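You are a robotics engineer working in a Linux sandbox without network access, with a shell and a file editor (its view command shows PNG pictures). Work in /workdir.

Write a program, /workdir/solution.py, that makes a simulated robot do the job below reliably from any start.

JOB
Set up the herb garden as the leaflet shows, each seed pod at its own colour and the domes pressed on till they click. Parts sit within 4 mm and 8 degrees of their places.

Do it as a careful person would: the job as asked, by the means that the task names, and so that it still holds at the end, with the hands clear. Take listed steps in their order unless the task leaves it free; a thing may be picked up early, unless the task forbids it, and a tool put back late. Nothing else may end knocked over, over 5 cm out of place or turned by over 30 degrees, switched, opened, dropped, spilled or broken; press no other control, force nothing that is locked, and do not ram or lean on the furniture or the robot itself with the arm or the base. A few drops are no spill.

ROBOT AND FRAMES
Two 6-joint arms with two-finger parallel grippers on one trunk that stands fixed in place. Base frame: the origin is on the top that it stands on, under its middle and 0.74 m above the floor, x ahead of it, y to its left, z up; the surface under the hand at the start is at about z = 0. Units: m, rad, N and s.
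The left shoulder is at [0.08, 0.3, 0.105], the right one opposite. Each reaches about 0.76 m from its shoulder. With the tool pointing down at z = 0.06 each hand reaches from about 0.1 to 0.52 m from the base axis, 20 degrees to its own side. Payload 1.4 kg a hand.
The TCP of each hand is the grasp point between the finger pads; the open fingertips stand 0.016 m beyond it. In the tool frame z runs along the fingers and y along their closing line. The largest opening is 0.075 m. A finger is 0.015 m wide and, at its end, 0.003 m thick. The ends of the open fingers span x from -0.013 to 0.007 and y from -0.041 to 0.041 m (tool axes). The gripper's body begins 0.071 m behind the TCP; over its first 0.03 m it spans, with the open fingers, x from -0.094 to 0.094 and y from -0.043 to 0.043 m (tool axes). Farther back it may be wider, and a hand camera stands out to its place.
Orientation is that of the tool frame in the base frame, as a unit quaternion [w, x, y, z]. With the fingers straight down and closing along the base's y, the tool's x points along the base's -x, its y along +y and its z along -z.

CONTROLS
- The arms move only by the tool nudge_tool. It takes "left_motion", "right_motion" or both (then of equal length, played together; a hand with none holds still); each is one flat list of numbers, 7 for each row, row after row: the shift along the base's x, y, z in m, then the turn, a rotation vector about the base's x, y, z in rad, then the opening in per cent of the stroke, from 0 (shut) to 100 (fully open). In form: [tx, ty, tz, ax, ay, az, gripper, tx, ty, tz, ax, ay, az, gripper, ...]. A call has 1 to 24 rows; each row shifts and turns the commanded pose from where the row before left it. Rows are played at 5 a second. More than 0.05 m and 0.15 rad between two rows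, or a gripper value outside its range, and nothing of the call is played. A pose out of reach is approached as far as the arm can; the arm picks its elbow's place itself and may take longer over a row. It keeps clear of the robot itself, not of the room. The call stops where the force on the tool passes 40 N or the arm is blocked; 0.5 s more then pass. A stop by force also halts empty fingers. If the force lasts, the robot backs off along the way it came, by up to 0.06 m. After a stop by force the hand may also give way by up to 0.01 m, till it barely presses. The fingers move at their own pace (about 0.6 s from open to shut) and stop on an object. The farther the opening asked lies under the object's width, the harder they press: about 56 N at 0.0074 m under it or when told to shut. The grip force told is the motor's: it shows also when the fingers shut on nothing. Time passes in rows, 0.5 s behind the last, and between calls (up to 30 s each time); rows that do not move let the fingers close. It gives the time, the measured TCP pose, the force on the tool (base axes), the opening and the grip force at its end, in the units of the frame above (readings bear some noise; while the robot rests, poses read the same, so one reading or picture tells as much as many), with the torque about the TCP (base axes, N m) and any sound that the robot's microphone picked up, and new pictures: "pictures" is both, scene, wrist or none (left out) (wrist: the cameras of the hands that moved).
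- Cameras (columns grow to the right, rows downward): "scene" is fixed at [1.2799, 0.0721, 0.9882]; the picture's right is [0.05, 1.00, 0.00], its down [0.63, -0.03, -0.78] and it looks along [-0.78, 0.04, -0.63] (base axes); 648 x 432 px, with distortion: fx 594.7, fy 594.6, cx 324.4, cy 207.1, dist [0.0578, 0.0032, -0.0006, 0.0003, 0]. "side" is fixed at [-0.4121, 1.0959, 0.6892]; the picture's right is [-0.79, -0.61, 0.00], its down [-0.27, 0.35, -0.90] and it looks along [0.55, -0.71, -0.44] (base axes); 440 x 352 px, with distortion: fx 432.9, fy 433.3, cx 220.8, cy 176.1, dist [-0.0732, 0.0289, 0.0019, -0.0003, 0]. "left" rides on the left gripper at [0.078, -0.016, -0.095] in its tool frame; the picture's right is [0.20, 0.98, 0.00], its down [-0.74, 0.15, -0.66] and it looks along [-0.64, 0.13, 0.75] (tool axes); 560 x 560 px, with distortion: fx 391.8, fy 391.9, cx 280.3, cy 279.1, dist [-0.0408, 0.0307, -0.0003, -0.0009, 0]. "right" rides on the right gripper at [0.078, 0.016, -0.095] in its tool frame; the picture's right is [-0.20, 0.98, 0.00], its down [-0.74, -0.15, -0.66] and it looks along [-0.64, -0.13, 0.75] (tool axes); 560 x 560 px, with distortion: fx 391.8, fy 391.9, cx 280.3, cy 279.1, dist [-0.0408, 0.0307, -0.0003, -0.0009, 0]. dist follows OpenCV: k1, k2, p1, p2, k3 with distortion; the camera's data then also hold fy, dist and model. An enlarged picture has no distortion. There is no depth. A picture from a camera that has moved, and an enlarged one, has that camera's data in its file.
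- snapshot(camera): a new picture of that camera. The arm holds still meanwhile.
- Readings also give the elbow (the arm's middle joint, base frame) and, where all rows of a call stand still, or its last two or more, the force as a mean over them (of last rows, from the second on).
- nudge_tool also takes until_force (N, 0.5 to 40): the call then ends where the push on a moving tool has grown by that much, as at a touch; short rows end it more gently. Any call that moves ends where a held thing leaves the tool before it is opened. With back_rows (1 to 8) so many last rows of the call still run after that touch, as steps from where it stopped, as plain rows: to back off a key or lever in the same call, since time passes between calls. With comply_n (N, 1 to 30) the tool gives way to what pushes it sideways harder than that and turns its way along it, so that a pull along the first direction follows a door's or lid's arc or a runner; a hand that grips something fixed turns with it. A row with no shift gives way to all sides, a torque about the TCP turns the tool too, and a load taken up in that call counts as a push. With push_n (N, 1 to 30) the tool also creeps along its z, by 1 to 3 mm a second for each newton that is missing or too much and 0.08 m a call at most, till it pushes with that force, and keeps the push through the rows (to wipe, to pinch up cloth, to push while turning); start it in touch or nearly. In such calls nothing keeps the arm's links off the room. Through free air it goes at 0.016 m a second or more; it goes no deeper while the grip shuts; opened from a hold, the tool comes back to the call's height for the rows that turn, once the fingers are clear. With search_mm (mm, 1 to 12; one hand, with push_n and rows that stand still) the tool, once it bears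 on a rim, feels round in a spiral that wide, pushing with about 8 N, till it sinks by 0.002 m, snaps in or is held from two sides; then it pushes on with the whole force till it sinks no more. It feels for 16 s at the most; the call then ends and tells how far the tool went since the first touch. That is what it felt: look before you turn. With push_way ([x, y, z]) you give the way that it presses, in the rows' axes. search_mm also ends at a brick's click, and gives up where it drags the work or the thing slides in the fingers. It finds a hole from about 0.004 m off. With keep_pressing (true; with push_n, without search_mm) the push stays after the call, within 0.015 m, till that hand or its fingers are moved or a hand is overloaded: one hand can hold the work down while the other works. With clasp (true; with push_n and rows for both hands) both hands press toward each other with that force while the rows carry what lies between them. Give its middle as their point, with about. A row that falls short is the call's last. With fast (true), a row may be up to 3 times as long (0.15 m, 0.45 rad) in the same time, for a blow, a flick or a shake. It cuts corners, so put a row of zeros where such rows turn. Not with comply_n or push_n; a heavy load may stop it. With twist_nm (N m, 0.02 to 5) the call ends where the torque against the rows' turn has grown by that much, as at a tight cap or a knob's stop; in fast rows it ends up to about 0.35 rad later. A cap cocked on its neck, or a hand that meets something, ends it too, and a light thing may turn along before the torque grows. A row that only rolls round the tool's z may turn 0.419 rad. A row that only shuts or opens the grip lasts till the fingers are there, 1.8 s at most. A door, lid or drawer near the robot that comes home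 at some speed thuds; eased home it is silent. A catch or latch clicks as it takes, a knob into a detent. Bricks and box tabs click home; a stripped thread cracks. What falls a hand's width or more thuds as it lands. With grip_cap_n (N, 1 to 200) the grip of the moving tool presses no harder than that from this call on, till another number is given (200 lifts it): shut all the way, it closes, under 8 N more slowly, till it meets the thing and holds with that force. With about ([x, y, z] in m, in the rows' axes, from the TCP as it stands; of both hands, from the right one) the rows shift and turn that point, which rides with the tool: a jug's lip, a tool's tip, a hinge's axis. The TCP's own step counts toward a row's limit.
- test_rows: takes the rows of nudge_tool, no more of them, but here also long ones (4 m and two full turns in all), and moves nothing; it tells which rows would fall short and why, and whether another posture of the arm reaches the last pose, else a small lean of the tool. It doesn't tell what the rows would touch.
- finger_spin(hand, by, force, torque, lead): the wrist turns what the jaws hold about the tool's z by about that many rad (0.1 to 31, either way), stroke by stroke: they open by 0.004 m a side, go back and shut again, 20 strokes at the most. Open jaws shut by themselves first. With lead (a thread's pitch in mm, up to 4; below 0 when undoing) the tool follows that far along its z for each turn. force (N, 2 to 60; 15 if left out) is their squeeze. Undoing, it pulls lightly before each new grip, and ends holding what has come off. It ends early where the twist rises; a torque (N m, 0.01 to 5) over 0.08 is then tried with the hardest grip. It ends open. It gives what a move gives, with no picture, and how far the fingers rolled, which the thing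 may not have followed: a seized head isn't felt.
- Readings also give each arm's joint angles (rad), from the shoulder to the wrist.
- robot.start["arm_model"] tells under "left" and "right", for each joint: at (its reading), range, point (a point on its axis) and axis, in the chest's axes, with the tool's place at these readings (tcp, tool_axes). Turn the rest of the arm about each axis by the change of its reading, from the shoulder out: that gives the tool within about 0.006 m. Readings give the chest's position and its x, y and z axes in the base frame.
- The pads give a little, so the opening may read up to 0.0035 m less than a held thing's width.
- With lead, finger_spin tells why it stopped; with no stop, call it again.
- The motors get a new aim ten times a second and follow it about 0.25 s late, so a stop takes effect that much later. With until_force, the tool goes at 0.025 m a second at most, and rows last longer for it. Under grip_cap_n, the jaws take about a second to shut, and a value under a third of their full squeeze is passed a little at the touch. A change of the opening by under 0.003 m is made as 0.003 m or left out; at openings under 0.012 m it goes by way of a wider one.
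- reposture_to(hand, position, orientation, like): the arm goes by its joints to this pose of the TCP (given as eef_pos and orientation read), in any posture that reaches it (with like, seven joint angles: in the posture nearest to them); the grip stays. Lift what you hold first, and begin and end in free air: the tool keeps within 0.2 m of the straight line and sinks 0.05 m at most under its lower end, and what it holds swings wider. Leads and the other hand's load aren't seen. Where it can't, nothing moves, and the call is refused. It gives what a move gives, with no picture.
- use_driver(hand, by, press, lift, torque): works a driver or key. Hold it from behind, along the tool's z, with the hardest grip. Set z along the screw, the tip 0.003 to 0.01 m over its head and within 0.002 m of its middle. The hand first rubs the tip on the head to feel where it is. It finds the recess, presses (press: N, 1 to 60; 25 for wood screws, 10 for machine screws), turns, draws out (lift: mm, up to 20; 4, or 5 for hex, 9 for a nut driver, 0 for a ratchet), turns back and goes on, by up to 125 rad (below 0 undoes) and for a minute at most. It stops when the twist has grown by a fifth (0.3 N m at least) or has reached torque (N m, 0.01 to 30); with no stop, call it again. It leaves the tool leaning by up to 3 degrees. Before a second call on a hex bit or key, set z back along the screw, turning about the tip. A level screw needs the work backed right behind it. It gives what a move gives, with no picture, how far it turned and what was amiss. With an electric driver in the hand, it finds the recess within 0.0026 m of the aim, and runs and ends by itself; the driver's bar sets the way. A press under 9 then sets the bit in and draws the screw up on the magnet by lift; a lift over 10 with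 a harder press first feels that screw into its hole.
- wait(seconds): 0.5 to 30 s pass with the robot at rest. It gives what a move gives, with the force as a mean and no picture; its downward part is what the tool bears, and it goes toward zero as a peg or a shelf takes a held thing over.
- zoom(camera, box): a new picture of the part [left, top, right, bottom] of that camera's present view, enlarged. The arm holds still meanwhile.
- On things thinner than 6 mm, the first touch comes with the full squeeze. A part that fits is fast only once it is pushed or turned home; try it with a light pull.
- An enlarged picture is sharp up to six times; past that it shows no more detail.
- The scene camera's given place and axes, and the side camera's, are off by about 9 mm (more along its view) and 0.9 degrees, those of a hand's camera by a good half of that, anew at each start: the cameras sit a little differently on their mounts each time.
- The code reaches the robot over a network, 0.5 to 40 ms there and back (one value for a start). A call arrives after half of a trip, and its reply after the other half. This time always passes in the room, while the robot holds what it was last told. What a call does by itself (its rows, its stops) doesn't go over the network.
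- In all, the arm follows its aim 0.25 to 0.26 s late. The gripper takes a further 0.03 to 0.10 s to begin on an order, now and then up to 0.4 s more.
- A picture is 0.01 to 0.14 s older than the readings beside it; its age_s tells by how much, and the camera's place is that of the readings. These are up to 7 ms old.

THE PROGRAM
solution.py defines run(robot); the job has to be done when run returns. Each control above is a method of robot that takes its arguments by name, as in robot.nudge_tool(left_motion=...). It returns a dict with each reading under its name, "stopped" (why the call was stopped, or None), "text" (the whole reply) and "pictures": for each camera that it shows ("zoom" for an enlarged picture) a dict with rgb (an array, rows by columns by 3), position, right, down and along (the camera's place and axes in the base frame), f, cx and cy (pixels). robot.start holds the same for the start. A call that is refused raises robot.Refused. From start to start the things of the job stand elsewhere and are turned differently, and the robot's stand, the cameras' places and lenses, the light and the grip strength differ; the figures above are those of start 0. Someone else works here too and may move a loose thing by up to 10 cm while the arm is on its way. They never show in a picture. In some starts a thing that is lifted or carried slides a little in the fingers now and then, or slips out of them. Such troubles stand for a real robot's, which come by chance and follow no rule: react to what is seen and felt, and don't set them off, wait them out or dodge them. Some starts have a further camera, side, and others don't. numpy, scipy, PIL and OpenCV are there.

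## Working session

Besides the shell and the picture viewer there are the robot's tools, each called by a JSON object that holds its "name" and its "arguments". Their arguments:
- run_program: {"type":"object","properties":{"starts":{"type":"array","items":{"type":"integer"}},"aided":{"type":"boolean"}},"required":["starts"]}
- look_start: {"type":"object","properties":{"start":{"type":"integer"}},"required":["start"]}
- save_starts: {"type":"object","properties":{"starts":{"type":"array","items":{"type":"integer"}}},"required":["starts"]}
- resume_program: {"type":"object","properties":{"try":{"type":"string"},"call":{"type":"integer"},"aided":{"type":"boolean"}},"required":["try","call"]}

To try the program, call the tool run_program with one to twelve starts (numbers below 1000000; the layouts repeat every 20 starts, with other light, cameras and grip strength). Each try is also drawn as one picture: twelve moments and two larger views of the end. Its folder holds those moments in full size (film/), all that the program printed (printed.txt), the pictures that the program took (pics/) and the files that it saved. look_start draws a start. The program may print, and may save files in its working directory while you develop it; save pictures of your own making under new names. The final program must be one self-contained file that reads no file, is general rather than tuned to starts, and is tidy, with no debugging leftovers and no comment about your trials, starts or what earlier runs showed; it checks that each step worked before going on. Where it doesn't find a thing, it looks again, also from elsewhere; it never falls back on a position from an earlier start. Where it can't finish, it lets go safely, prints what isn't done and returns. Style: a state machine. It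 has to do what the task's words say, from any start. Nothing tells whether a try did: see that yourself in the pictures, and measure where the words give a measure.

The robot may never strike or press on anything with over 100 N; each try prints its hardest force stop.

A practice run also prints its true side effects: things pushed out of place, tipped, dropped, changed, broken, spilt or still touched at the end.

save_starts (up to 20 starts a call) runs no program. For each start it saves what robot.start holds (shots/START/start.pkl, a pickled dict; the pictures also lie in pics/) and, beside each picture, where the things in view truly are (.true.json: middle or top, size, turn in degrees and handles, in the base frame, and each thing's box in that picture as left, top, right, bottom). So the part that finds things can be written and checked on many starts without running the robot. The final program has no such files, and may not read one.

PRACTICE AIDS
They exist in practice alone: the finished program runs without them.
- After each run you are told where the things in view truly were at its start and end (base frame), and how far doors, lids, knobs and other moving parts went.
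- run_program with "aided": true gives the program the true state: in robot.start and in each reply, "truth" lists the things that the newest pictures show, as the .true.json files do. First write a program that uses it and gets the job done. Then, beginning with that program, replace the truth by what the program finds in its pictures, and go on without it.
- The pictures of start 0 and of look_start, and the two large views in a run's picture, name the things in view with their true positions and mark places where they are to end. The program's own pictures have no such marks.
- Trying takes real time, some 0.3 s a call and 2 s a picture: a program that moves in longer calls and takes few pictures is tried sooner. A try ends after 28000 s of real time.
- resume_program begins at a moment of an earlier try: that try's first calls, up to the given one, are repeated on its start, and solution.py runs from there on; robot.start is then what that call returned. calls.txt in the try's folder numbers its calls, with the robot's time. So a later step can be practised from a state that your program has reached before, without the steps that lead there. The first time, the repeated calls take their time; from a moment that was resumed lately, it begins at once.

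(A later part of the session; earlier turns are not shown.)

```bash
cd /workdir && cat src/e_arm.py src/f_plan.py
```

```text
# ----------------------------------------------------------------------------------------------
# The arms.

HAND_TRANSIENT = spread(0.7, 0.22)
FRICTION_LAG = np.array([0.3, 0.9, 0.5, 0.4, 0.42, 0.42]) * DEG
SOFTNESS = 1.1 * MM    # by which the command lies below the tool for each newton that it pushes with
FULL_WIDTH = 75 * MM
WIND_UP = 10 * MM


class Trouble(Exception):
    """Something has not gone as planned."""


class Slipped(Trouble):
    """The held part has left the fingers."""


class Blocked(Trouble):
    """The arm was stopped, or cannot get where it should go."""


class Unseen(Trouble):
    """A thing is not where it was."""


def camera_pose(picture):
    u, _, v = np.linalg.svd(np.column_stack([picture["right"], picture["down"], picture["along"]]))
    return pose(picture["position"], u @ v)


def camera_mount(side):
    return camera_pose({"position": (0.078, -0.016 * side, -0.095), "right": (0.2016 * side, 0.9795, 0),
                        "down": (-0.7393, 0.1522 * side, -0.6559), "along": (-0.6425, 0.1322 * side, 0.7548)})


class Arm:
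    """An arm's frames in the filter, and its motion in joint readings."""

    def __init__(self, name, belief, reply):
        self.name, self.side, self.belief = name, SIDES[name], belief

        def link(parent, value, sigma):
            return Frame(belief, parent, belief.add(value, sigma))

        self.foot = link(None, foot(self.side), spread((6, 6, 4), 0.7))
        offsets = belief.add(np.zeros(6), np.array([1, 1.5, 1.5, 2.5, 2.5, 2.5]) * DEG)
        self.chain = JointFrame(belief, self.foot, offsets, self.side, np.zeros(6))
        self.flange = link(self.chain, np.eye(4), spread(1.5, 0.5))
        self.hand = link(self.flange, np.eye(4), HAND_TRANSIENT)
        self.camera = link(self.hand, camera_mount(self.side), spread((3.2, 3.2, 5.5), 0.25))
        self.balance = np.ones(3)
        self.chain.joints = np.delete(reply[name + "_joint angles"], 2)
        self.read(reply)
        self.opening, self.held, self.least_width = FULL_WIDTH, None, 0.0
        self.command, self.way = self.joints, np.zeros(6)

    @property
    def joints(self):
        return self.chain.joints

    def read(self, reply):
        """Takes the readings over; the tool's position refines the coarsely rounded joint angles."""
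        q = np.delete(reply[self.name + "_joint angles"], 2)
        slopes = tool_slopes(self.side, q)
        miss = reply[self.name + "_eef_pos"] - (foot(self.side) @ forward(self.side, q)[0])[:3, 3]
        q = q + slopes.T @ np.linalg.solve(slopes @ slopes.T + 0.1 * np.eye(3), miss)
        moved = np.abs(q - self.joints).max()
        if moved > 0.15 * DEG:
            keep = 0.9 * np.exp(-moved / (25 * DEG))
            self.hand.link.value = exp(keep * log(self.hand.link.value))
            self.belief.loosen(self.hand.link, HAND_TRANSIENT * np.sqrt(1 - keep ** 2), keep)
        self.chain.joints = q
        self.width, self.force = reply[self.name + "_width"], np.array(reply[self.name + "_wrist_force"])

    def tool_at(self, q):
        """Where the tool truly is at these readings."""
        return self.foot.pose() @ forward(self.side, q + self.chain.link.value)[0] @ self.tool_error()

    def tool_error(self):
        return self.flange.link.value @ self.hand.link.value

    def joints_for(self, tool):
        """The readings at which the tool truly is at this pose, or None."""
        q = backward(self.side, inverse(self.foot.pose()) @ tool @ inverse(self.tool_error()))
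        return None if q is None else q - self.chain.link.value

    def placed_shapes(self, q, whole=True):
        """The solids of the hand at these readings and, if the whole arm is wanted, of its links and camera."""
        hand = self.tool_at(q)
        placed = [(hand, gripper_shape(self.width))]
        if whole:
            links, corners = Shape(), np.vstack([np.eye(3), -np.eye(3)])
            points = forward(self.side, q + self.chain.link.value)[1][:5] / MM
            for start, end in zip(points, points[1:]):
                links.solid(np.vstack([start + 62 * corners, end + 62 * corners]))
            rod = apply(inverse(self.foot.pose()) @ hand, np.array([(86, -18 * self.side, -104), (0, 0, -140)]) * MM) / MM
            links.solid(np.vstack([rod[0] + 25 * corners, rod[1] + 10 * corners]))
            placed.append((self.foot.pose(), links))
        return placed

    def balls(self, q, opening):
        """Centres and radii of balls that cover the hand and forearm at these readings, and the hand's gap to the upper arm."""
        centres, radii = hand_balls(self.side, round(opening, 3))
        centres = apply(self.tool_at(q), centres)
        shoulder, elbow, wrist = apply(self.foot.pose(), forward(self.side, q + self.chain.link.value)[1][1:4])
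        along = np.clip((centres - shoulder) @ (elbow - shoulder) / UPPER_ARM ** 2, -0.4, 1)
        gap = (np.linalg.norm(centres - shoulder - along[:, None] * (elbow - shoulder), axis=1) - radii).min() - 44 * MM
        links = [wrist + (elbow - wrist) * share for share in (0, 0.3, 0.6)]
        return np.vstack([centres, links]), np.r_[radii, [45 * MM] * 3], gap


@functools.lru_cache(maxsize=None)
def hand_balls(side, opening):
    half = opening / MM / 2
    finger = [(4, 1.7, 14.7, 2.2), (-5.5, 1.7, 12.5, 2.2), *((x, 2.7, 3, 3) for x in (4, -5, -14)),
              *((x, 4, -11, 4.5) for x in (3, -7, -16, -25)), *((x, 7, -27, 8) for x in (-1, -18, -35)),
              *((x, 11, -45, 12) for x in (-5, -27, -50))]
    balls = [(x, g * (half + y), z, r) for x, y, z, r in finger for g in (1, -1)]
    balls += [(x, g * (half + 20), -72, 22) for x in (-70, -38, -6) for g in (-1, -0.33, 0.33, 1)]
    balls += [(-44, 0, -120, 42), (-44, 0, -175, 45), (86, -18 * side, -104, 21), (45, -10 * side, -122, 14)]
    balls = np.array(balls) * MM
    return balls[:, :3], balls[:, 3]


class Rig:
    """The robot's controls: moves that allow for the joints' friction, and pictures."""

    def __init__(self, robot, belief):
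        self.robot, self.belief = robot, belief
        self.arms = [Arm(name, belief, robot.start) for name in SIDES]
        self.reply, self.clicks = robot.start, 0

    def other(self, arm):
        return self.arms[1 - self.arms.index(arm)]

    def call(self, control, **arguments):
        try:
            reply = getattr(self.robot, control)(**arguments)
        except self.robot.Refused as refusal:
            for arm in self.arms:
                arm.command = arm.joints
            raise Blocked from refusal
        self.clicks += any(sound in str(reply.get("heard")) for sound in ("snap", "click"))
        return reply

    def send(self, arm, commands, **options):
        """Sends joint commands as the rows of one call. Returns whether they were all played."""
        rows, before = [], forward(arm.side, arm.command)[0]
        for arm.command in commands:
            after = forward(arm.side, arm.command)[0]
            rows += [*(after - before)[:3, 3], *rotvec(after[:3, :3] @ before[:3, :3].T), 100 * arm.opening / FULL_WIDTH]
            before = after
        self.reply = self.call("nudge_tool", **{arm.name + "_motion": [float(v) for v in rows]}, **options)
        for each in self.arms:
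            each.read(self.reply)
        if self.reply["stopped"]:
            arm.command, arm.way = arm.joints, np.zeros(6)
        return not self.reply["stopped"]

    def play(self, arm, commands, **options):
        """Plays any number of joint commands and minds the held part. Returns False where an expected touch ends them."""
        commands = [q for a, b in zip([arm.command, *commands], commands) for q in joint_path(arm.side, a, b, 0.045, 0.135)]
        played = all(self.send(arm, commands[k:k + 24], **options) for k in range(0, len(commands), 24))
        if arm.held and not played:
            self.send(arm, [arm.command] * 4)
        if arm.held and arm.width < arm.least_width:
            raise Slipped
        if not played and not {"until_force", "push_n"} & set(options):
            raise Blocked
        return played

    def follow(self, arm, path, **options):
        """Leads the joint readings along a path; each command lies ahead by the friction's lag.

        Rows are relative, so in free air the next ones also make up for what is left of the way."""
        commands, before, run = [], arm.joints, np.zeros(6)
        for q in path:
            way = np.where(np.abs(q - before) > 0.02 * DEG, np.sign(q - before), arm.way)
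            run = np.where(way == arm.way, run, 0) + np.abs(q - before)
            arm.way, before = way, q
            commands.append(q + way * FRICTION_LAG)
        played = self.play(arm, commands + commands[-1:], **options)
        if "until_force" not in options:
            left = path[-1] - arm.joints
            arm.command = arm.command - left + np.clip(left, -DEG, DEG) * np.where(run > 0.3 * DEG, 0.2, 0.6)
        return played

    def sweep(self, arm, *stops):
        """Moves by the joints through some waypoints, easing in and out."""
        path = [arm.joints]
        for stop in stops:
            path += joint_path(arm.side, path[-1], stop, 0.0044, 0.015)
        count = len(path) // 5 + 2
        shares = (1 - np.cos(np.pi * np.arange(1, count + 1) / count)) / 2
        self.follow(arm, [path[round(share * (len(path) - 1))] for share in shares])

    def glide(self, arm, tool, step=8 * MM, **options):
        """Moves the tool along a straight line, as far as the arm reaches."""
        start = arm.hand.pose()
        travel, turn = (tool - start)[:3, 3], rotvec(tool[:3, :3] @ start[:3, :3].T)
        count = int(max(np.linalg.norm(travel) / step, np.linalg.norm(turn) / 0.06)) + 1
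        path = [arm.joints_for(pose(start[:3, 3] + travel * k / count, rot(unit(turn), np.linalg.norm(turn) * k / count) @ start[:3, :3]))
                for k in range(1, count + 1)]
        path = list(itertools.takewhile(lambda q: margin(q) > 0.015, path))
        if path:
            self.follow(arm, path, **options)

    def settle(self, arm, tool, onward, point, tolerance):
        """Brings a point that rides with the tool to its goal, with the joints wound up for going onward."""
        goal, ahead = (arm.joints_for(pose(onward * length) @ tool) for length in (0, WIND_UP))
        if min(margin(goal), margin(ahead)) < 0:
            raise Blocked
        back = goal - np.where(ahead > goal, 1, -1) * np.maximum(np.abs(ahead - goal), 0.45 * DEG)
        back = np.clip(back, JOINTS_LOW + 0.01, JOINTS_HIGH - 0.01)
        for _ in range(4):
            self.follow(arm, joint_path(arm.side, arm.joints, back, 0.008, 0.05) + [back, (back + goal) / 2, goal, goal])
            miss = apply(arm.hand.pose(), point) - apply(tool, point)
            if np.linalg.norm(np.cross(miss, onward)) < tolerance and abs(miss @ onward) < 2 * MM:
                break
            if np.linalg.norm(miss) > 4 * MM and np.linalg.norm(arm.force) > 16:
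                raise Blocked

    def withdraw(self, arm, tool):
        """Glides to a pose, and once more if the arm falls short of it."""
        for _ in range(2):
            if np.linalg.norm((tool - arm.hand.pose())[:3, 3]) > 5 * MM:
                self.glide(arm, tool)

    def lower(self, arm, tool):
        """Glides down to a pose or until something bears the tool; a stop that friction alone has made doesn't count."""
        for _ in range(3):
            self.glide(arm, tool, step=4 * MM, until_force=12)
            if not self.reply["stopped"] or arm.force[2] > 7:
                break

    def press(self, arm, force, **options):
        """Pushes down with a force, which stays until it is eased."""
        self.play(arm, [arm.command] * 12, push_n=force, push_way=[0.0, 0.0, -1.0], **options)
        arm.command = arm.joints
        self.belief.loosen(arm.hand.link, HAND_TRANSIENT)

    def ease(self, arm):
        """Takes the downward push off the soft joints."""
        for _ in range(3):
            sunk = backward(arm.side, raised(forward(arm.side, arm.joints)[0], -SOFTNESS * arm.force[2]))
            if arm.force[2] < 4 or sunk is None:
                break
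            arm.command = sunk
            self.play(arm, [(sunk + arm.joints) / 2, arm.joints, arm.joints])
        arm.command, arm.way = arm.joints, np.zeros(6)

    def open_to(self, arm, opening, force=None):
        """Moves the fingers. That shakes the joints free of their friction, so the commands first give up their lead."""
        if arm.way.any():
            arm.way = np.zeros(6)
            self.play(arm, [arm.joints])
        arm.opening = float(np.clip(opening, 0, FULL_WIDTH))
        options = {"grip_cap_n": force} if force else {}
        self.play(arm, [arm.command] * (5 if force else 2), **options)

    def view(self, arm, keep=False):
        """A new picture from a hand's camera. A kept view stays valid after the arm moves."""
        picture, camera = self.call("snapshot", camera=arm.name)["pictures"][arm.name], arm.camera
        if keep:
            chain = JointFrame(self.belief, arm.foot, arm.chain.link, arm.side, arm.joints)
            hand = Frame(self.belief, Frame(self.belief, chain, arm.flange.link), self.belief.add(np.eye(4), HAND_TRANSIENT))
            camera = Frame(self.belief, hand, arm.camera.link)
        solids = Solids([placed for each in self.arms for placed in each.placed_shapes(each.joints, each is not arm)])
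        return View(picture, camera, arm.balance, solids)


def joint_path(side, start, goal, step, turn):
    """Even steps of the joints, none of which shifts or turns the tool by much more than is given."""
    tools = [forward(side, start + (goal - start) * k / 6)[0] for k in range(7)]
    size = max(max(np.linalg.norm((b - a)[:3, 3]) / step, np.linalg.norm(rotvec(b[:3, :3] @ a[:3, :3].T)) / turn)
               for a, b in zip(tools, tools[1:]))
    count = int(6 * size) + 1
    return [start + (goal - start) * k / count for k in range(1, count + 1)]


# ----------------------------------------------------------------------------------------------
# Where the arms may go.

PAD = np.array([-1.5, 0, 12]) * MM    # the middle of the pads, in tool axes
FINGERTIP = np.array([5.95, 0, 16.9]) * MM
STANDOFF = 40 * MM
LIFT = 22 * MM
PLAY = 14 * MM       # by which the fingers open wider than a part


class Room:
    """The space that is free for one arm: clear of the things, the table, the other arm and what may stand around."""

    def __init__(self, arm, things, other_shapes, bounds, floor):
        self.arm, self.bounds, self.floor = arm, bounds, floor
        self.solids = Solids([(thing.frame.pose(), thing.shape) for thing in things])
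        self.other = Solids(other_shapes)
        self.load = np.zeros((0, 3))
        if arm.held:
            self.load = apply(inverse(arm.hand.pose()) @ arm.held.frame.pose(), arm.held.shape.points())

    def clearance(self, q, opening, loaded=False):
        centres, radii, own_gap = self.arm.balls(q, opening)
        if loaded:
            centres = np.vstack([centres, apply(self.arm.tool_at(q), self.load)])
            radii = np.r_[radii, np.zeros(len(self.load))]
        # The leaflet leans behind the parts, other things may lie beside them, and a mast stands between the arms.
        (x, y, z), (low, high) = centres.T, self.bounds
        behind = high[0] + 0.05 + 0.35 * z - x
        beside = np.maximum(np.minimum(y - low[1], high[1] - y) + 0.11, z - 0.1)
        gaps = [self.solids.distance(centres), self.other.distance(centres) - 15 * MM, z - self.floor, behind, beside, np.hypot(x, y) - 0.06]
        return min((np.min(gaps, axis=0) - radii).min(), 2 * own_gap)

    def climb(self, q, height):
        """Waypoints that lift the tool to a height: straight up while the arm reaches, then tilting and drawing in."""
        tool, path, effort = self.arm.tool_at(q), [q], 0
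        out = unit((tool - self.arm.foot.pose())[:3, 3] * [1, 1, 0])
        lifts = list(np.arange(height - tool[2, 3], 0, -20 * MM))
        while lifts and effort < 30:
            place = tool[:3, 3] + Z * lifts[-1] - out * effort * 3 * MM
            lifted = self.arm.joints_for(pose(place, rot(np.cross(out, Z), effort * 1.5 * DEG) @ tool[:3, :3]))
            if margin(lifted) > 0.05:
                path.append(lifted)
                lifts.pop()
            else:
                effort += 1
        return path

    def route(self, goal):
        """The legs of a way up, across and down to a goal, at the height that is clearest for its length."""
        arm, options = self.arm, []
        opening = max(arm.opening, arm.width)
        for height in (0, 0.12, 0.15, 0.175, 0.2, 0.23, 0.26, 0.3, 0.34):
            up, down = self.climb(arm.joints, height), self.climb(goal, height)[::-1]
            stops = up + down
            gaps = np.array([self.clearance(q, opening, True) for a, b in zip(stops, stops[1:])
                             for q in joint_path(arm.side, a, b, 0.012, 0.07)])
            cost = (np.maximum(1 - gaps / (30 * MM), 0) ** 3 + 0.003).sum()
            options.append((cost, height, [leg for leg in (up[1:], down[:1], down[1:]) if leg]))
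        return min(options)[2]

    def lookout(self, point, distance, roll, slant=0.0):
        """Joints from which the hand's camera has a point in the free half of its picture, or None."""
        arm, options = self.arm, []
        toward = point - arm.foot.pose()[:3, 3]
        grid = itertools.product((-20, 0, 20), range(0, 51, 5), range(-90, 91, 30), (0.7, 0.85, 1, 1.2, 1.4, 1.7))
        for turn, tilt, spin, scale in grid:
            rotation = pointing(np.arctan2(toward[1], toward[0]) + turn * DEG, tilt * DEG) @ rot(Z, spin * DEG)
            tool = pose(rotation=rotation)
            tool[:3, 3] = point - apply(tool @ arm.camera.link.value, unit((0, -0.33, 1)) * distance * scale)
            q = arm.joints_for(tool)
            if margin(q) > 0.08 and np.linalg.norm((tool - arm.foot.pose())[:2, 3]) > 0.14:
                cost = abs(turn) / 80 + abs(tilt - slant / DEG) / 25 + abs(spin - roll / DEG) / 60 + 2 * abs(np.log(scale))
                options.append((cost, len(options), q))
        return next((q for *_, q in sorted(options) if self.clearance(q, FULL_WIDTH, True) > 20 * MM), None)

    def effort(self, tool, opening, rise):
        """How awkward it is to work at a pose, to back off from it and to rise from it; inf where it can't be done."""
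        joints = [self.arm.joints_for(place) for place in (tool, raised(tool, rise + 10 * MM), backed(tool, STANDOFF))]
        slack = min(margin(q) for q in joints)
        if slack < 0.06:
            return np.inf
        gap = min(self.clearance(q, opening) for q in joints)
        if gap < 1 * MM:
            return np.inf
        return 0.06 / min(slack, 0.4) + 6 * MM / min(gap, 12 * MM) + 0.25 * abs(joints[0][5]) + 0.5 * abs(joints[0][4] - np.pi / 2)


def backed(tool, distance):
    return tool @ pose(-distance * Z)


def parking(arm):
    out = 35 * DEG * arm.side
    return backward(arm.side, pose(rot(Z, out) @ (0.24, 0, 0.25), pointing(out, 25 * DEG)))


def parked(arm):
    return np.abs(arm.joints - parking(arm)).max() < 5 * DEG


@dataclass
class Plan:
    cost: float
    arm: Arm
    grip: Grip
    tool: np.ndarray    # the tool in the part's frame
    goal: np.ndarray    # where the part is to go
    hover: float


def plan_transfer(rooms, spec, start, goal, hover, steepest, whim=0.0):
    """The easiest way for one of the arms to take a part at its start and bring it to its goal, or None.

    whim blurs the costs, so that a second attempt need not repeat the first."""
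    best, itself = None, Solids([(np.eye(4), spec.shape)])
    for tilt, grip, room in itertools.product(np.arange(0, steepest + DEG, 5 * DEG), spec.grips, rooms):
        base, opening = tilt / (20 * DEG), grip.width * MM + PLAY
        if best and best.cost < base + 1.5:
            break
        middle = np.array(grip.point) * MM + Z * ((FINGERTIP - PAD) @ (np.sin(tilt), 0, np.cos(tilt)))
        tools = [pose(middle, pointing(azimuth * DEG, tilt)) @ pose(-PAD) for azimuth in grip.azimuths]
        centres, radii = hand_balls(room.arm.side, opening)
        takes = [room.effort(start @ tool, opening, LIFT) if (itself.distance(apply(tool, centres)) > radii).all() else np.inf
                 for tool in tools]
        if min(takes) == np.inf:
            continue
        puts = [room.effort(goal @ tool, opening, hover) for tool in tools]
        takes, puts = (costs + whim * RANDOM.random(len(tools)) for costs in (takes, puts))
        for i, j in itertools.product(range(len(tools)), repeat=2):
            turn = (grip.azimuths[j] - grip.azimuths[i]) * DEG
            cost = base + takes[i] + puts[j]
            if cost < (best.cost if best else np.inf) and spec.turnable(turn):
                best = Plan(cost, room.arm, grip, tools[i], goal @ pose(rotation=rot(Z, turn)), hover)
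    return best


def plan_press(rooms, point):
    """The arm and the tool's rotation, as upright as may be, for pressing a point with the shut fingertips."""
    options = []
    for room, tilt, azimuth in itertools.product(rooms, np.arange(-10, 61, 5) * DEG, np.arange(-90, 91, 15) * DEG):
        rotation = pointing(azimuth, tilt)
        cost = room.effort(pose(point + 10 * MM * Z, rotation) @ pose(-FINGERTIP), 0.0, 15 * MM)
        options.append((cost + abs(tilt + 5 * DEG) / (10 * DEG), len(options), room.arm, rotation))
    if min(options)[0] == np.inf:
        raise Blocked
    return min(options)[2:]


def plan_staging(rooms, spec, start, goal, spots, steepest):
    """The first leg of a way by one of some flat spots, where the part is set down turned and taken anew, or None."""
    best, middle = None, apply(start, np.array(spec.grips[0].point) * MM)
    lowest = apply(start, spec.shape.points())[:, 2].min()
    for spot, turn in itertools.product(spots, np.arange(-180, 180, 30) * DEG):
        stage = pose(spot) @ pose(rotation=rot(Z, turn)) @ pose(-np.r_[middle[:2], lowest]) @ start
        if rooms[0].solids.distance(apply(stage, spec.shape.points())).min() < 8 * MM:
            continue
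        second = plan_transfer(rooms, spec, stage, goal, spec.hover * MM, steepest)
        first = second and plan_transfer(rooms, spec, start, stage, LIFT, steepest)
        cost = first.cost + second.cost + abs(turn) * (1 if spec.large else 0.2) if first else np.inf
        if cost < (best[0] if best else np.inf):
            best = cost, first
```

```bash
cd /workdir && cat src/b_shapes.py src/c_filter.py
```

```text
# ----------------------------------------------------------------------------------------------
# Shapes, in millimetres: x runs from front to back, y along the garden, z up from the underside.

POD_COLOURS = ("green", "purple", "yellow", "pink")
POT_HOLES = [(-16, y) for y in (96, 32, -32, -96)]
GAUGE_HOLE, CRADLE, SOCKET = (31, -85), (28.5, 64.2), (71.6, 0)
LABEL_X = -46.6
TRAY_DEPTH = 12 * MM


class Shape:
    """The edges that pictures show of a thing, spots of known colour, and convex solids."""

    def __init__(self, clear=False):
        self.clear = clear
        self.edges = np.zeros((0, 15))    # centre, tangent, both faces' normals, rounding, two weights
        self.flanks = np.zeros((0, 8))    # axis x, y, radius, z, normal r, z, side, weight
        self.spots = np.zeros((0, 6))     # point, normal
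        self.colours = []
        self.solids = []                  # each a list of planes

    def edge(self, points, tangents, a, b, rounding, weight, crease):
        """weight counts where the edge is an outline, crease times as much where both faces show."""
        count = len(points)
        tangents, a, b = (np.broadcast_to(v, (count, 3)) for v in (tangents, a, b))
        centres = points - rounding * (a + b) / (1 + a[0] @ b[0])
        extras = np.tile([rounding * MM, weight, weight * crease], (count, 1))
        self.edges = np.vstack([self.edges, np.hstack([centres * MM, tangents, a, b, extras])])

    def line(self, p, q, count, a=Z, b=None, rounding=0.0, weight=1.0, crease=1.0):
        p, q = np.array(p, float), np.array(q, float)
        points = p + (q - p) * (np.arange(count)[:, None] + 0.5) / count
        self.edge(points, unit(q - p), unit(a), unit(a if b is None else b), rounding, weight, crease)

    def frame(self, corners, counts, normal=Z, weight=1.0):
        for p, q, count in zip(corners, corners[1:] + corners[:1], counts * 2):
            self.line(p, q, count, normal, weight=weight)

    def rectangle(self, at, half, z, counts, weight=1.0):
        signs = ((1, 1), (-1, 1), (-1, -1), (1, -1))
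        self.frame([(at[0] + i * half[0], at[1] + j * half[1], z) for i, j in signs], counts, Z, weight)

    def ring(self, radius, z, count, at=(0, 0), a=(0, 1), b=None, weight=1.0, crease=1.0):
        """a and b are the faces' normals as (outward, upward)."""
        angles = np.arange(count) * 2 * np.pi / count
        out = np.column_stack([np.cos(angles), np.sin(angles), np.zeros(count)])
        a, b = (out * n[0] + Z * n[1] for n in (unit(a), unit(a if b is None else b)))
        self.edge(out * radius + [*at, z], np.cross(Z, out), a, b, 0.0, weight, crease)

    def spot(self, colour, points, normal=Z):
        points = np.array(points, float)
        self.spots = np.vstack([self.spots, np.hstack([points * MM, np.broadcast_to(normal, points.shape)])])
        self.colours += [colour] * len(points)

    def band(self, colour, radius, z, at=(0, 0), on_top=False):
        out = np.array([rot(Z, k * np.pi / 3) @ X for k in range(6)])
        self.spot(colour, out * radius + [*at, z], Z if on_top else out)

    def solid(self, points):
        planes = ConvexHull(np.array(points, float) * MM).equations
        self.solids.append(np.unique(planes.round(7), axis=0))

    def block(self, low, high):
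        self.solid(list(itertools.product(*zip(low, high))))

    def cone(self, r0, z0, r1, z1, at=(0, 0)):
        self.solid([rot(Z, k * np.pi / 6) @ X * r + [*at, z] for k in range(12) for r, z in ((r0, z0), (r1, z1))])

    def box(self, low, high, counts, rounding=0.0, corner=None, crease=0.5, foot=True, hollow=False):
        """A box with its edges; corner is the rounding of the upright ones."""
        ends, corner = np.array([low, high], float), rounding if corner is None else corner
        if not hollow:
            self.block(*(ends + 0.3 * np.array([[1], [-1]]) * [max(rounding, corner), max(rounding, corner), rounding]))
        for i, u, v in itertools.product(range(3), (0, 1), (0, 1)):
            j, k = (i + 1) % 3, (i + 2) % 3
            p, inset = np.zeros(3), rounding if i == 2 else corner
            p[i], p[j], p[k] = ends[0, i] + inset, ends[u, j], ends[v, k]
            q = p.copy()
            q[i] = ends[1, i] - inset
            if counts[i] and (i == 2 or foot or p[2] > low[2]):
                self.line(p, q, counts[i], np.eye(3)[j] * (2 * u - 1), np.eye(3)[k] * (2 * v - 1),
                          corner if i == 2 else rounding, crease=crease)

    def lathe(self, profile, count, at=(0, 0)):
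        """A round thing from rows of radius, height and the weight of the ring there."""
        profile = np.array(profile, float)
        steps = np.diff(profile[:, :2], axis=0)
        normals = unit(steps[:, ::-1] * [1, -1])
        for (r, z, weight), a, b in zip(profile[1:-1], normals, normals[1:]):
            if weight:
                self.ring(r, z, count, at, a, b, weight)
        for start, step, normal in zip(profile, steps, normals):
            samples = round(np.linalg.norm(step) / 5) if normal[0] > 0.2 else 0
            for k, side in itertools.product(range(samples), (1, -1)):
                place = np.r_[at, start[:2] + step * (k + 0.5) / samples] * MM
                self.flanks = np.vstack([self.flanks, [*place, *normal, side, 1.0]])

    def outline(self, eye):
        """Points, tangents and weights of the edges as seen from an eye, or from each of many."""
        eye = eye[..., None, :]
        centre, tangent, a, b = (self.edges[:, k:k + 3] for k in (0, 3, 6, 9))
        sight, between = unit(eye - centre), unit(a + b)
        sees_a, sees_b = (sight * a).sum(-1) > 0.03, (sight * b).sum(-1) > 0.03
        grazing = unit(np.cross(tangent, sight))
        grazing *= np.sign((grazing * between).sum(-1, keepdims=True))
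        points = centre + self.edges[:, 12:13] * np.where((sees_a & sees_b)[..., None], between, grazing)
        weights = np.where(sees_a & sees_b, self.edges[:, 14], (sees_a | sees_b) * self.edges[:, 13])
        x, y, r, z, out, up, side, weight = self.flanks.T
        dx, dy = eye[..., 0] - x, eye[..., 1] - y
        cosine = (r - up * (eye[..., 2] - z) / out) / np.maximum(np.hypot(dx, dy), 1e-9)
        angle = np.arctan2(dy, dx) + side * np.arccos(np.clip(cosine, -1, 1))
        c, s, zero = np.cos(angle), np.sin(angle), 0 * angle
        return (np.concatenate([points, np.stack([x + r * c, y + r * s, z + zero], -1)], -2),
                np.concatenate([tangent + 0 * points, np.stack([-up * c, -up * s, out + zero], -1)], -2),
                np.concatenate([weights, weight * (np.abs(cosine) < 1)], -1))

    def facing(self, eye):
        return (unit(eye[..., None, :] - self.spots[:, :3]) * self.spots[:, 3:]).sum(-1) > 0.3

    def thinned(self, count):
        """The same shape with about so many of its edge points."""
        every = max(1, round((len(self.edges) + len(self.flanks)) / count))
        result = copy.copy(self)
        result.edges, result.flanks = self.edges[::every], self.flanks[::1 if every < 3 else 3]
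        return result

    def points(self):
        return self.outline(X + Y)[0]

    def extent(self):
        """The middle of the shape and the radius that holds it."""
        points = self.points()
        middle = (points.min(0) + points.max(0)) / 2
        return middle, np.linalg.norm(points - middle, axis=1).max()


def tank_shape():
    s = Shape()
    w, length, rim = 57.5, 133.2, 76
    s.box((-w, -length, 0), (w, length, rim), (14, 30, 8), corner=7, crease=0, hollow=True)
    for g in (1, -1):
        s.block((g * w, -length + 3, 0), (g * (w - 3), length - 3, rim))
        s.block((-w + 3, g * length, 0), (w - 3, g * (length - 3), rim))
        s.line((g * (w - 2.9), 8 - length, rim), (g * (w - 2.9), length - 8, rim), 20, Z, -g * X, crease=0)
        s.line((8 - w, g * (length - 2.9), rim), (w - 8, g * (length - 2.9), rim), 10, Z, -g * Y, crease=0)
        s.spot("white", [(g * w, y, z) for y in (-110, 110) for z in (20, 58)], g * X)
        s.spot("white", [(x, g * length, z) for x in (-35, 35) for z in (20, 58)], g * Y)
        s.spot("white", [(g * (w - 3), y, 60) for y in (-110, 110)], -g * X)
        s.spot("not white", [(g * (w + 22), y, 0) for y in (-110, -60, 60, 110)], unit(g * X + 0.4 * Z))
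        s.spot("not white", [(x, g * (length + 22), 0) for x in (-35, 35)], unit(g * Y + 0.4 * Z))
    low, high = (SOCKET[0] - 14.1, -20.2, 0), (SOCKET[0] + 14.1, 20.2, 105)
    s.box(low, high, (6, 8, 14), 1, 3, crease=0.2)
    s.rectangle(SOCKET, (8.7, 13.7), 105, (5, 7))
    s.spot("white", [(high[0], 0, z) for z in (30, 60, 90)], X)
    s.spot("white", [(low[0], y, 92) for y in (-10, 10)], -X)
    s.frame([(-w, 54.8, 27.5), (-w, -54.8, 27.5), (-w, -54.8, 50.9), (-w, 54.8, 50.9)], (14, 4), -X)
    s.spot("black", [(-w, y, 44) for y in (-48, -17, 17, 48)], -X)
    s.rectangle(CRADLE, (19, 25), 15, (6, 8), 0.4)
    return s


def deck_shape():
    s = Shape()
    s.box((-53, -128.5, 0), (53, 128.5, 5), (12, 26, 0), corner=2)
    for x, y in POT_HOLES:
        s.ring(17.7, 5, 20, (x, y))
        s.rectangle((LABEL_X, y), (4.8, 18.2), 5, (2, 6))
        s.spot("label", [(LABEL_X, y + d, 5) for d in (-10, 0, 10)])
        s.spot("slate", [(44, y, 5), (10, y + 16, 5)])
    s.ring(8.1, 5, 12, GAUGE_HOLE)
    s.box((18.1, -21.6, 5), (27.9, 21.6, 28), (1, 6, 4), 2, crease=0.3, foot=False)
    return s


def lamp_shape():
    s = Shape()
    s.box((-13.1, -18.2, 0), (13.1, 18.2, 34), (6, 8, 6), 0.5, 3, crease=0.3)
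    s.box((-64, -14.2, 0), (-13, 14.2, 16.5), (10, 0, 0), 2.7, crease=0.2)
    s.box((-111.9, -118, 0), (-63.6, 118, 18.2), (8, 32, 2), 4.5, 3, crease=0)
    for side, k in itertools.product((1, -1), range(8)):
        s.rectangle((-87.65, 1 + side * (32.1 + 8 * k)), (12.65, 1), 18.2, (2, 1), 0.5)
    s.spot("white", [(x, y, 18.2) for x in (-105, -70) for y in (-108, -65, -20, 20, 65, 108)])
    s.spot("white", [(-55, 0, 16.5), (-40, 0, 16.5), (-25, 0, 16.5), (0, 10, 34), (0, -10, 34)])
    s.spot("not white", [(x, y, 0) for x in (-140, -38) for y in (-100, -50, 50, 100)])
    return s


def pump_shape():
    s = Shape()
    s.box((-15, -20, 0), (15, 20, 27.5), (7, 9, 6), 1)
    s.lathe([(0, 27.5, 0), (5.9, 27.5, 1), (5.9, 54, 1), (0, 54, 0)], 12)
    s.cone(5.9, 27.5, 5.9, 54)
    s.band("blue", 5.9, 44)
    s.band("blue", 2.5, 54, on_top=True)
    s.spot("black", [(x, y, 27.5) for x in (-10, 10) for y in (-15, 15)])
    for g in (1, -1):
        s.spot("black", [(g * 15, y, 6) for y in (-14, 14)], g * X)
        s.spot("black", [(x, g * 20, 12) for x in (-9, 9)], g * Y)
    return s


def gauge_shape():
    s = Shape()
    s.lathe([(0, 0, 0), (7.8, 0, 1), (7.8, 50.2, 0), (12.4, 50.2, 1), (12.4, 65.9, 0), (10.2, 69, 1), (0, 69, 0)], 20)
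    s.cone(7.8, 0, 7.8, 50.2)
    s.cone(12.4, 50.2, 12.4, 67)
    for z in (55, 61):
        s.band("blue", 12.4, z)
    s.band("blue", 7, 69, on_top=True)
    return s


def pot_shape():
    s = Shape()
    s.lathe([(0, 0, 0), (11.7, 0, 1), (17.2, 42.5, 0), (23.8, 42.5, 1), (23.8, 44, 0.5), (21, 44, 0.4),
             (21, 57.1, 0.6), (20.1, 58, 0), (15, 58, 0.5), (12.9, 56, 0.7), (12.9, 50, 0)], 28)
    s.cone(11.7, 0, 17.2, 42.5)
    s.cone(23.8, 42.2, 23.8, 44)
    s.cone(21, 44, 21, 56)
    s.band("black", 18, 58, on_top=True)
    for z in (47, 51, 55):
        s.band("black", 21, z)
    return s


def pod_shape(colour):
    s = Shape()
    s.lathe([(0, 0, 0), (8.5, 0, 1), (12.6, 45.5, 1), (12.6, 64, 1), (0, 64, 0)], 22)
    s.ring(4.5, 64, 10)
    s.cone(8.5, 0, 12.6, 45.5)
    s.cone(12.6, 45.5, 12.6, 64)
    for z in (56.5, 60.5):
        s.band(colour, 12.6, z)
    s.band(colour, 8.5, 64, on_top=True)
    return s


def dome_shape():
    s = Shape(clear=True)
    s.lathe([(0, 0, 0), (24, 0, 1), (24, 26.9, 0), (20.8, 37, 0), (12.3, 41, 0), (0, 42, 0)], 32)
    s.ring(20.9, 1.6, 32, a=(0, 1), b=(-1, 0))
    s.cone(24, 0, 24, 27)
    s.cone(24, 27, 17, 41)
    return s


def post_shape():
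    s = Shape()
    s.box((-7, -12, 0), (7, 12, 145), (6, 10, 14), 1, crease=0.8)
    return s


def gripper_shape(width):
    """The fingers as their own camera sees them, and the solids of the hand, in tool axes."""
    s = Shape()
    for g in (1, -1):
        def at(x, y, z):
            return np.array([x, g * (width / MM / 2 + y), z])
        tip, tip_out, knee = at(5.95, 0, 16.9), at(5.95, 3.25, 16.9), at(-7.4, 0, 14.3)
        far, near, bend, root = at(-72, 3.3, -60), at(7.2, 2.3, -40), at(6.85, 7.5, -11.4), at(7, 22.9, -48.9)
        s.line(knee, far, 24, -g * Y, (-0.8, 0, 0.6))
        s.line(tip, near, 16, -g * Y, (1, 0, 0.1), crease=0.3)
        s.line(tip_out, bend, 10, (1, 0, 0.1))
        s.line(bend, root, 20, (1, 0, 0.1))
        s.line(tip, tip_out, 3, (1, 0, 0.1), weight=2)
        s.line(tip + (knee - tip) * 0.4, knee, 5, -g * Y, (-0.6, 0, 0.8))
        s.solid([tip, tip_out, knee, knee + g * 3 * Y, bend, at(7, 0, -11), at(-30, 1, -11), at(-30, 7.5, -11)])
        s.solid([bend, at(7, 0, -11), at(-30, 1, -11), at(-30, 7.5, -11), far, root, at(7, 2, -60), at(-72, 30, -60)])
    s.block((-90, -width / MM / 2 - 40, -90), (14, width / MM / 2 + 40, -50))
    s.block((-85, -40, -260), (-5, 40, -90))
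    return s


@dataclass
class Grip:
    point: tuple                                  # of the part: between the pads, level with the fingertips
    width: float
    azimuths: tuple = tuple(range(0, 360, 15))    # in the part's frame, toward which the fingers may tilt


@dataclass
class Kind:
    """What there is to know about a kind of part, in millimetres, degrees and newtons."""
    shape: Shape
    convincing: float         # the share of its outline that a good fit bears out, at the least
    grips: tuple = ()
    squeeze: float = 0.0
    depth: float = 0.0        # how far it sinks into its seat
    hover: float = 0.0        # how high over its seat it arrives
    push: float = 0.0
    top: tuple = ()           # where a fingertip may press it home
    snug: float = 0.0         # from this height over its seat only the fingertip takes it home
    tumbles: tuple = ()       # rotation vectors of the attitudes in which it may lie after a fall
    headings: float = 0.0     # the turn after which it looks the same again; 0 for a round thing
    hides_seat: bool = False  # from the camera of the hand that holds it
    clicks: bool = False
    count: int = 1
    large: bool = False
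    flat: bool = False        # whether it waits on a flat top rather than in a hole

    def turnable(self, turn):
        """Whether it fits its seat just as well when turned by this much."""
        return not self.headings or turn == 0

    def doubt(self, held, on_table):
        """How far it may have slid or been shifted and still be followed."""
        if self.large:
            return spread((5, 5, 3 if held else 1), (0.3, 0.3, 3) if on_table else 3)
        return spread((2, 2, 3.5) if held else (4, 4, 1.5), np.array([1, 1, bool(self.headings) or 0.02]) * (7 if held else 5))

    def rests(self):
        """Its poses when it has tumbled, with its middle over the origin of a level top."""
        turned = [exp(np.r_[0, 0, 0, tumble] * DEG) @ pose(-self.shape.extent()[0]) for tumble in self.tumbles]
        return [raised(turn, -apply(turn, self.shape.points())[:, 2].min()) for turn in turned]


KINDS = {
    **{colour + " pod": Kind(pod_shape(colour), 0.55, (Grip((0, 0, 56), 25.2),), squeeze=7, depth=48, hover=65, push=4,
                             top=(0, 0, 64), tumbles=((0, 85, 0),)) for colour in POD_COLOURS},
    "gauge": Kind(gauge_shape(), 0.5, (Grip((0, 0, 55), 24.8),), squeeze=10, depth=50.2, hover=68, push=6,
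                  top=(0, 0, 69), tumbles=((0, 85, 0),)),
    "pump": Kind(pump_shape(), 0.5, (Grip((0, 0, 36), 11.8),), squeeze=20, depth=8.5, hover=85, push=8,
                 top=(0, 0, 54), tumbles=((0, 90, 0), (90, 0, 0)), headings=np.pi, flat=True),
    "pot": Kind(pot_shape(), 0.42, (Grip((0, 0, 48.5), 42),), squeeze=7, depth=42.5, hover=60, push=4,
                top=(-18, 0, 58), tumbles=((0, 74, 0), (0, 180, 0)), count=4),
    "tank": Kind(tank_shape(), 0.5, headings=2 * np.pi, large=True, flat=True),
    "deck": Kind(deck_shape(), 0.5, (Grip((23, 0, 9.5), 9.8, (90, 270)),), squeeze=40, depth=9, hover=48, push=8,
                 top=(5, 0, 5), headings=2 * np.pi, large=True, flat=True),
    "lamp": Kind(lamp_shape(), 0.5, (Grip((-45, 0, 3.5), 28.8, (0, 180)),), squeeze=40, depth=29, hover=48, push=6,
                 top=(0, 0, 34), snug=14, headings=2 * np.pi, hides_seat=True, large=True, flat=True),
    "dome": Kind(dome_shape(), 0.7, (Grip((0, 0, 14), 48),), squeeze=8, depth=12, hover=40, push=4,
                 top=(0, 0, 42), tumbles=((0, 180, 0), (0, 90, 0)), snug=7.5, clicks=True, count=4, flat=True),
    "post": Kind(post_shape(), 0.5, tuple(Grip((0, 0, height), width, azimuths) for height in (58, 77)
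                                          for width, azimuths in ((24, (0, 180)), (14, (90, 270)))),
                 squeeze=25, depth=40, hover=58, push=10, top=(0, 0, 145), tumbles=((0, 90, 0), (90, 0, 0)),
                 headings=np.pi),
}


# ----------------------------------------------------------------------------------------------
# What is believed about the world: a tree of frames whose links are unknowns of one Kalman filter.

class Unknown:
    """Six uncertain numbers: a pose, or the offsets of an arm's joints."""

    def __init__(self, value):
        self.value = value

    def corrected(self, value, step):
        self.value = value + step if value.ndim == 1 else value @ exp(step)


class Filter:
    def __init__(self):
        self.unknowns, self.cov = [], np.zeros((0, 0))

    def slot(self, unknown):
        start = 6 * self.unknowns.index(unknown)
        return slice(start, start + 6)

    def add(self, value, sigma):
        self.unknowns.append(Unknown(value))
        self.cov = np.pad(self.cov, (0, 6))
        self.loosen(self.unknowns[-1], sigma)
        return self.unknowns[-1]

    def remove(self, unknown):
        slot = self.slot(unknown)
        self.cov = np.delete(np.delete(self.cov, slot, 0), slot, 1)
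        self.unknowns.remove(unknown)

    def loosen(self, unknown, sigma, keep=1.0, pivot=(0, 0, 0)):
        """Adds doubt to an unknown, with turns about a pivot; keep below 1 also forgets part of what was learnt about it."""
        slot, root = self.slot(unknown), adjoint(pose(pivot)) * sigma
        self.cov[slot] *= keep
        self.cov[:, slot] *= keep
        self.cov[slot, slot] += root @ root.T

    def values(self):
        return [unknown.value for unknown in self.unknowns]

    def state(self):
        return self.values(), self.cov.copy()

    def restore(self, state):
        self.assume(state[0], np.zeros(len(state[1])))
        self.cov = state[1].copy()

    def assume(self, values, step):
        for unknown, value, part in zip(self.unknowns, values, step.reshape(-1, 6)):
            unknown.corrected(value, part)

    def measure(self, jacobian, residual, sigma):
        reach = self.cov @ jacobian.T
        gain = reach @ np.linalg.inv(jacobian @ reach + np.diag(np.square(sigma)))
        self.assume(self.values(), gain @ residual)
        self.shrink(gain @ reach.T)

    def shrink(self, amount):
        self.cov = self.cov - (amount + amount.T) / 2


class Frame:
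    """A pose that hangs on its parent's by an unknown."""

    def __init__(self, belief, parent, link):
        self.belief, self.parent, self.link = belief, parent, link

    def parent_pose(self):
        return self.parent.pose() if self.parent else np.eye(4)

    def pose(self):
        return self.parent_pose() @ self.link.value

    def twists(self):
        return adjoint(self.pose())

    def jacobian(self):
        """How the pose moves, as a twist in the world, with the filter's unknowns."""
        result = self.parent.jacobian() if self.parent else np.zeros((6, len(self.belief.cov)))
        result[:, self.belief.slot(self.link)] += self.twists()
        return result

    def jacobian_from(self, other):
        """How the pose moves relative to another frame, as a twist in its own axes."""
        return adjoint(inverse(self.pose())) @ (self.jacobian() - (other.jacobian() if other else 0))

    def hang_on(self, parent):
        """Changes the parent and leaves the pose and all that is known about it as they are."""
        belief, slot, rows = self.belief, self.belief.slot(self.link), self.jacobian_from(parent)
        belief.cov[slot] = rows @ belief.cov
        belief.cov[:, slot] = belief.cov @ rows.T
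        place, self.parent = self.pose(), parent
        self.link.value = inverse(self.parent_pose()) @ place

    def put(self, parent, local, sigma):
        """Starts anew at a pose relative to a parent."""
        self.parent, self.link.value = parent, local
        self.belief.loosen(self.link, sigma, keep=0.0)

    def pin(self, other, local, sigma, axes=np.eye(4)):
        """Takes it as measured that the pose relative to another frame is this one; axes lead to those of sigma."""
        relative = inverse(other.pose()) @ self.pose() if other else self.pose()
        self.belief.measure(adjoint(axes) @ self.jacobian_from(other), adjoint(axes) @ log(inverse(relative) @ local), sigma)

    def turn_round(self):
        """Takes a thing that looks the same both ways to face the other way."""
        half_turn, slot = pose(rotation=rot(Z, np.pi)), self.belief.slot(self.link)
        self.link.value = self.link.value @ half_turn
        self.belief.cov[slot] = adjoint(half_turn) @ self.belief.cov[slot]
        self.belief.cov[:, slot] = self.belief.cov[:, slot] @ adjoint(half_turn).T

    def hangs_on(self, other):
        return self is other or (self.parent is not None and self.parent.hangs_on(other))


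class JointFrame(Frame):
    """The tool on an arm's foot, at joint readings that are off by unknown offsets."""

    def __init__(self, belief, parent, link, side, joints):
        super().__init__(belief, parent, link)
        self.side, self.joints = side, joints

    def pose(self):
        return self.parent_pose() @ forward(self.side, self.joints + self.link.value)[0]

    def twists(self):
        return adjoint(self.parent_pose()) @ joint_twists(self.side, self.joints + self.link.value)


@dataclass(eq=False)
class Thing:
    kind: str
    shape: Shape
    frame: Frame
    found: bool = False

    def points(self):
        return apply(self.frame.pose(), self.shape.points())

    def middle(self):
        return apply(self.frame.pose(), self.shape.extent()[0])


class Solids:
    """Convex solids in the world, for lines of sight and for clearance."""

    def __init__(self, placed_shapes):
        solids = [planes @ inverse(place) for place, shape in placed_shapes for planes in shape.solids]
        solids = solids or [np.array([[0, 0, 1.0, 1.0]])]
        self.planes = np.vstack(solids)
        self.starts = np.cumsum([0] + [len(planes) for planes in solids[:-1]])

    def heights(self, points):
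        return points @ self.planes[:, :3].T + self.planes[:, 3]

    def distance(self, points):
        return np.maximum.reduceat(self.heights(points), self.starts, axis=1).min(1)

    def hide(self, eye, points, grown):
        """Whether the solids, grown by so much, lie between the eye and each point."""
        if len(points) > 1000:
            return np.concatenate([self.hide(eye, half, grown) for half in np.array_split(points, 2)])
        height = self.heights(points) - grown
        slope = self.heights(eye) - grown - height
        crossing = -height / np.where(np.abs(slope) < 1e-12, 1e-12, slope)
        enter = np.maximum.reduceat(np.where(slope < 0, crossing, 0), self.starts, axis=1)
        leave = np.minimum.reduceat(np.where(slope < 0, 1, crossing), self.starts, axis=1)
        return (np.maximum(enter, 0) < np.minimum(leave, 1)).any(1)
```

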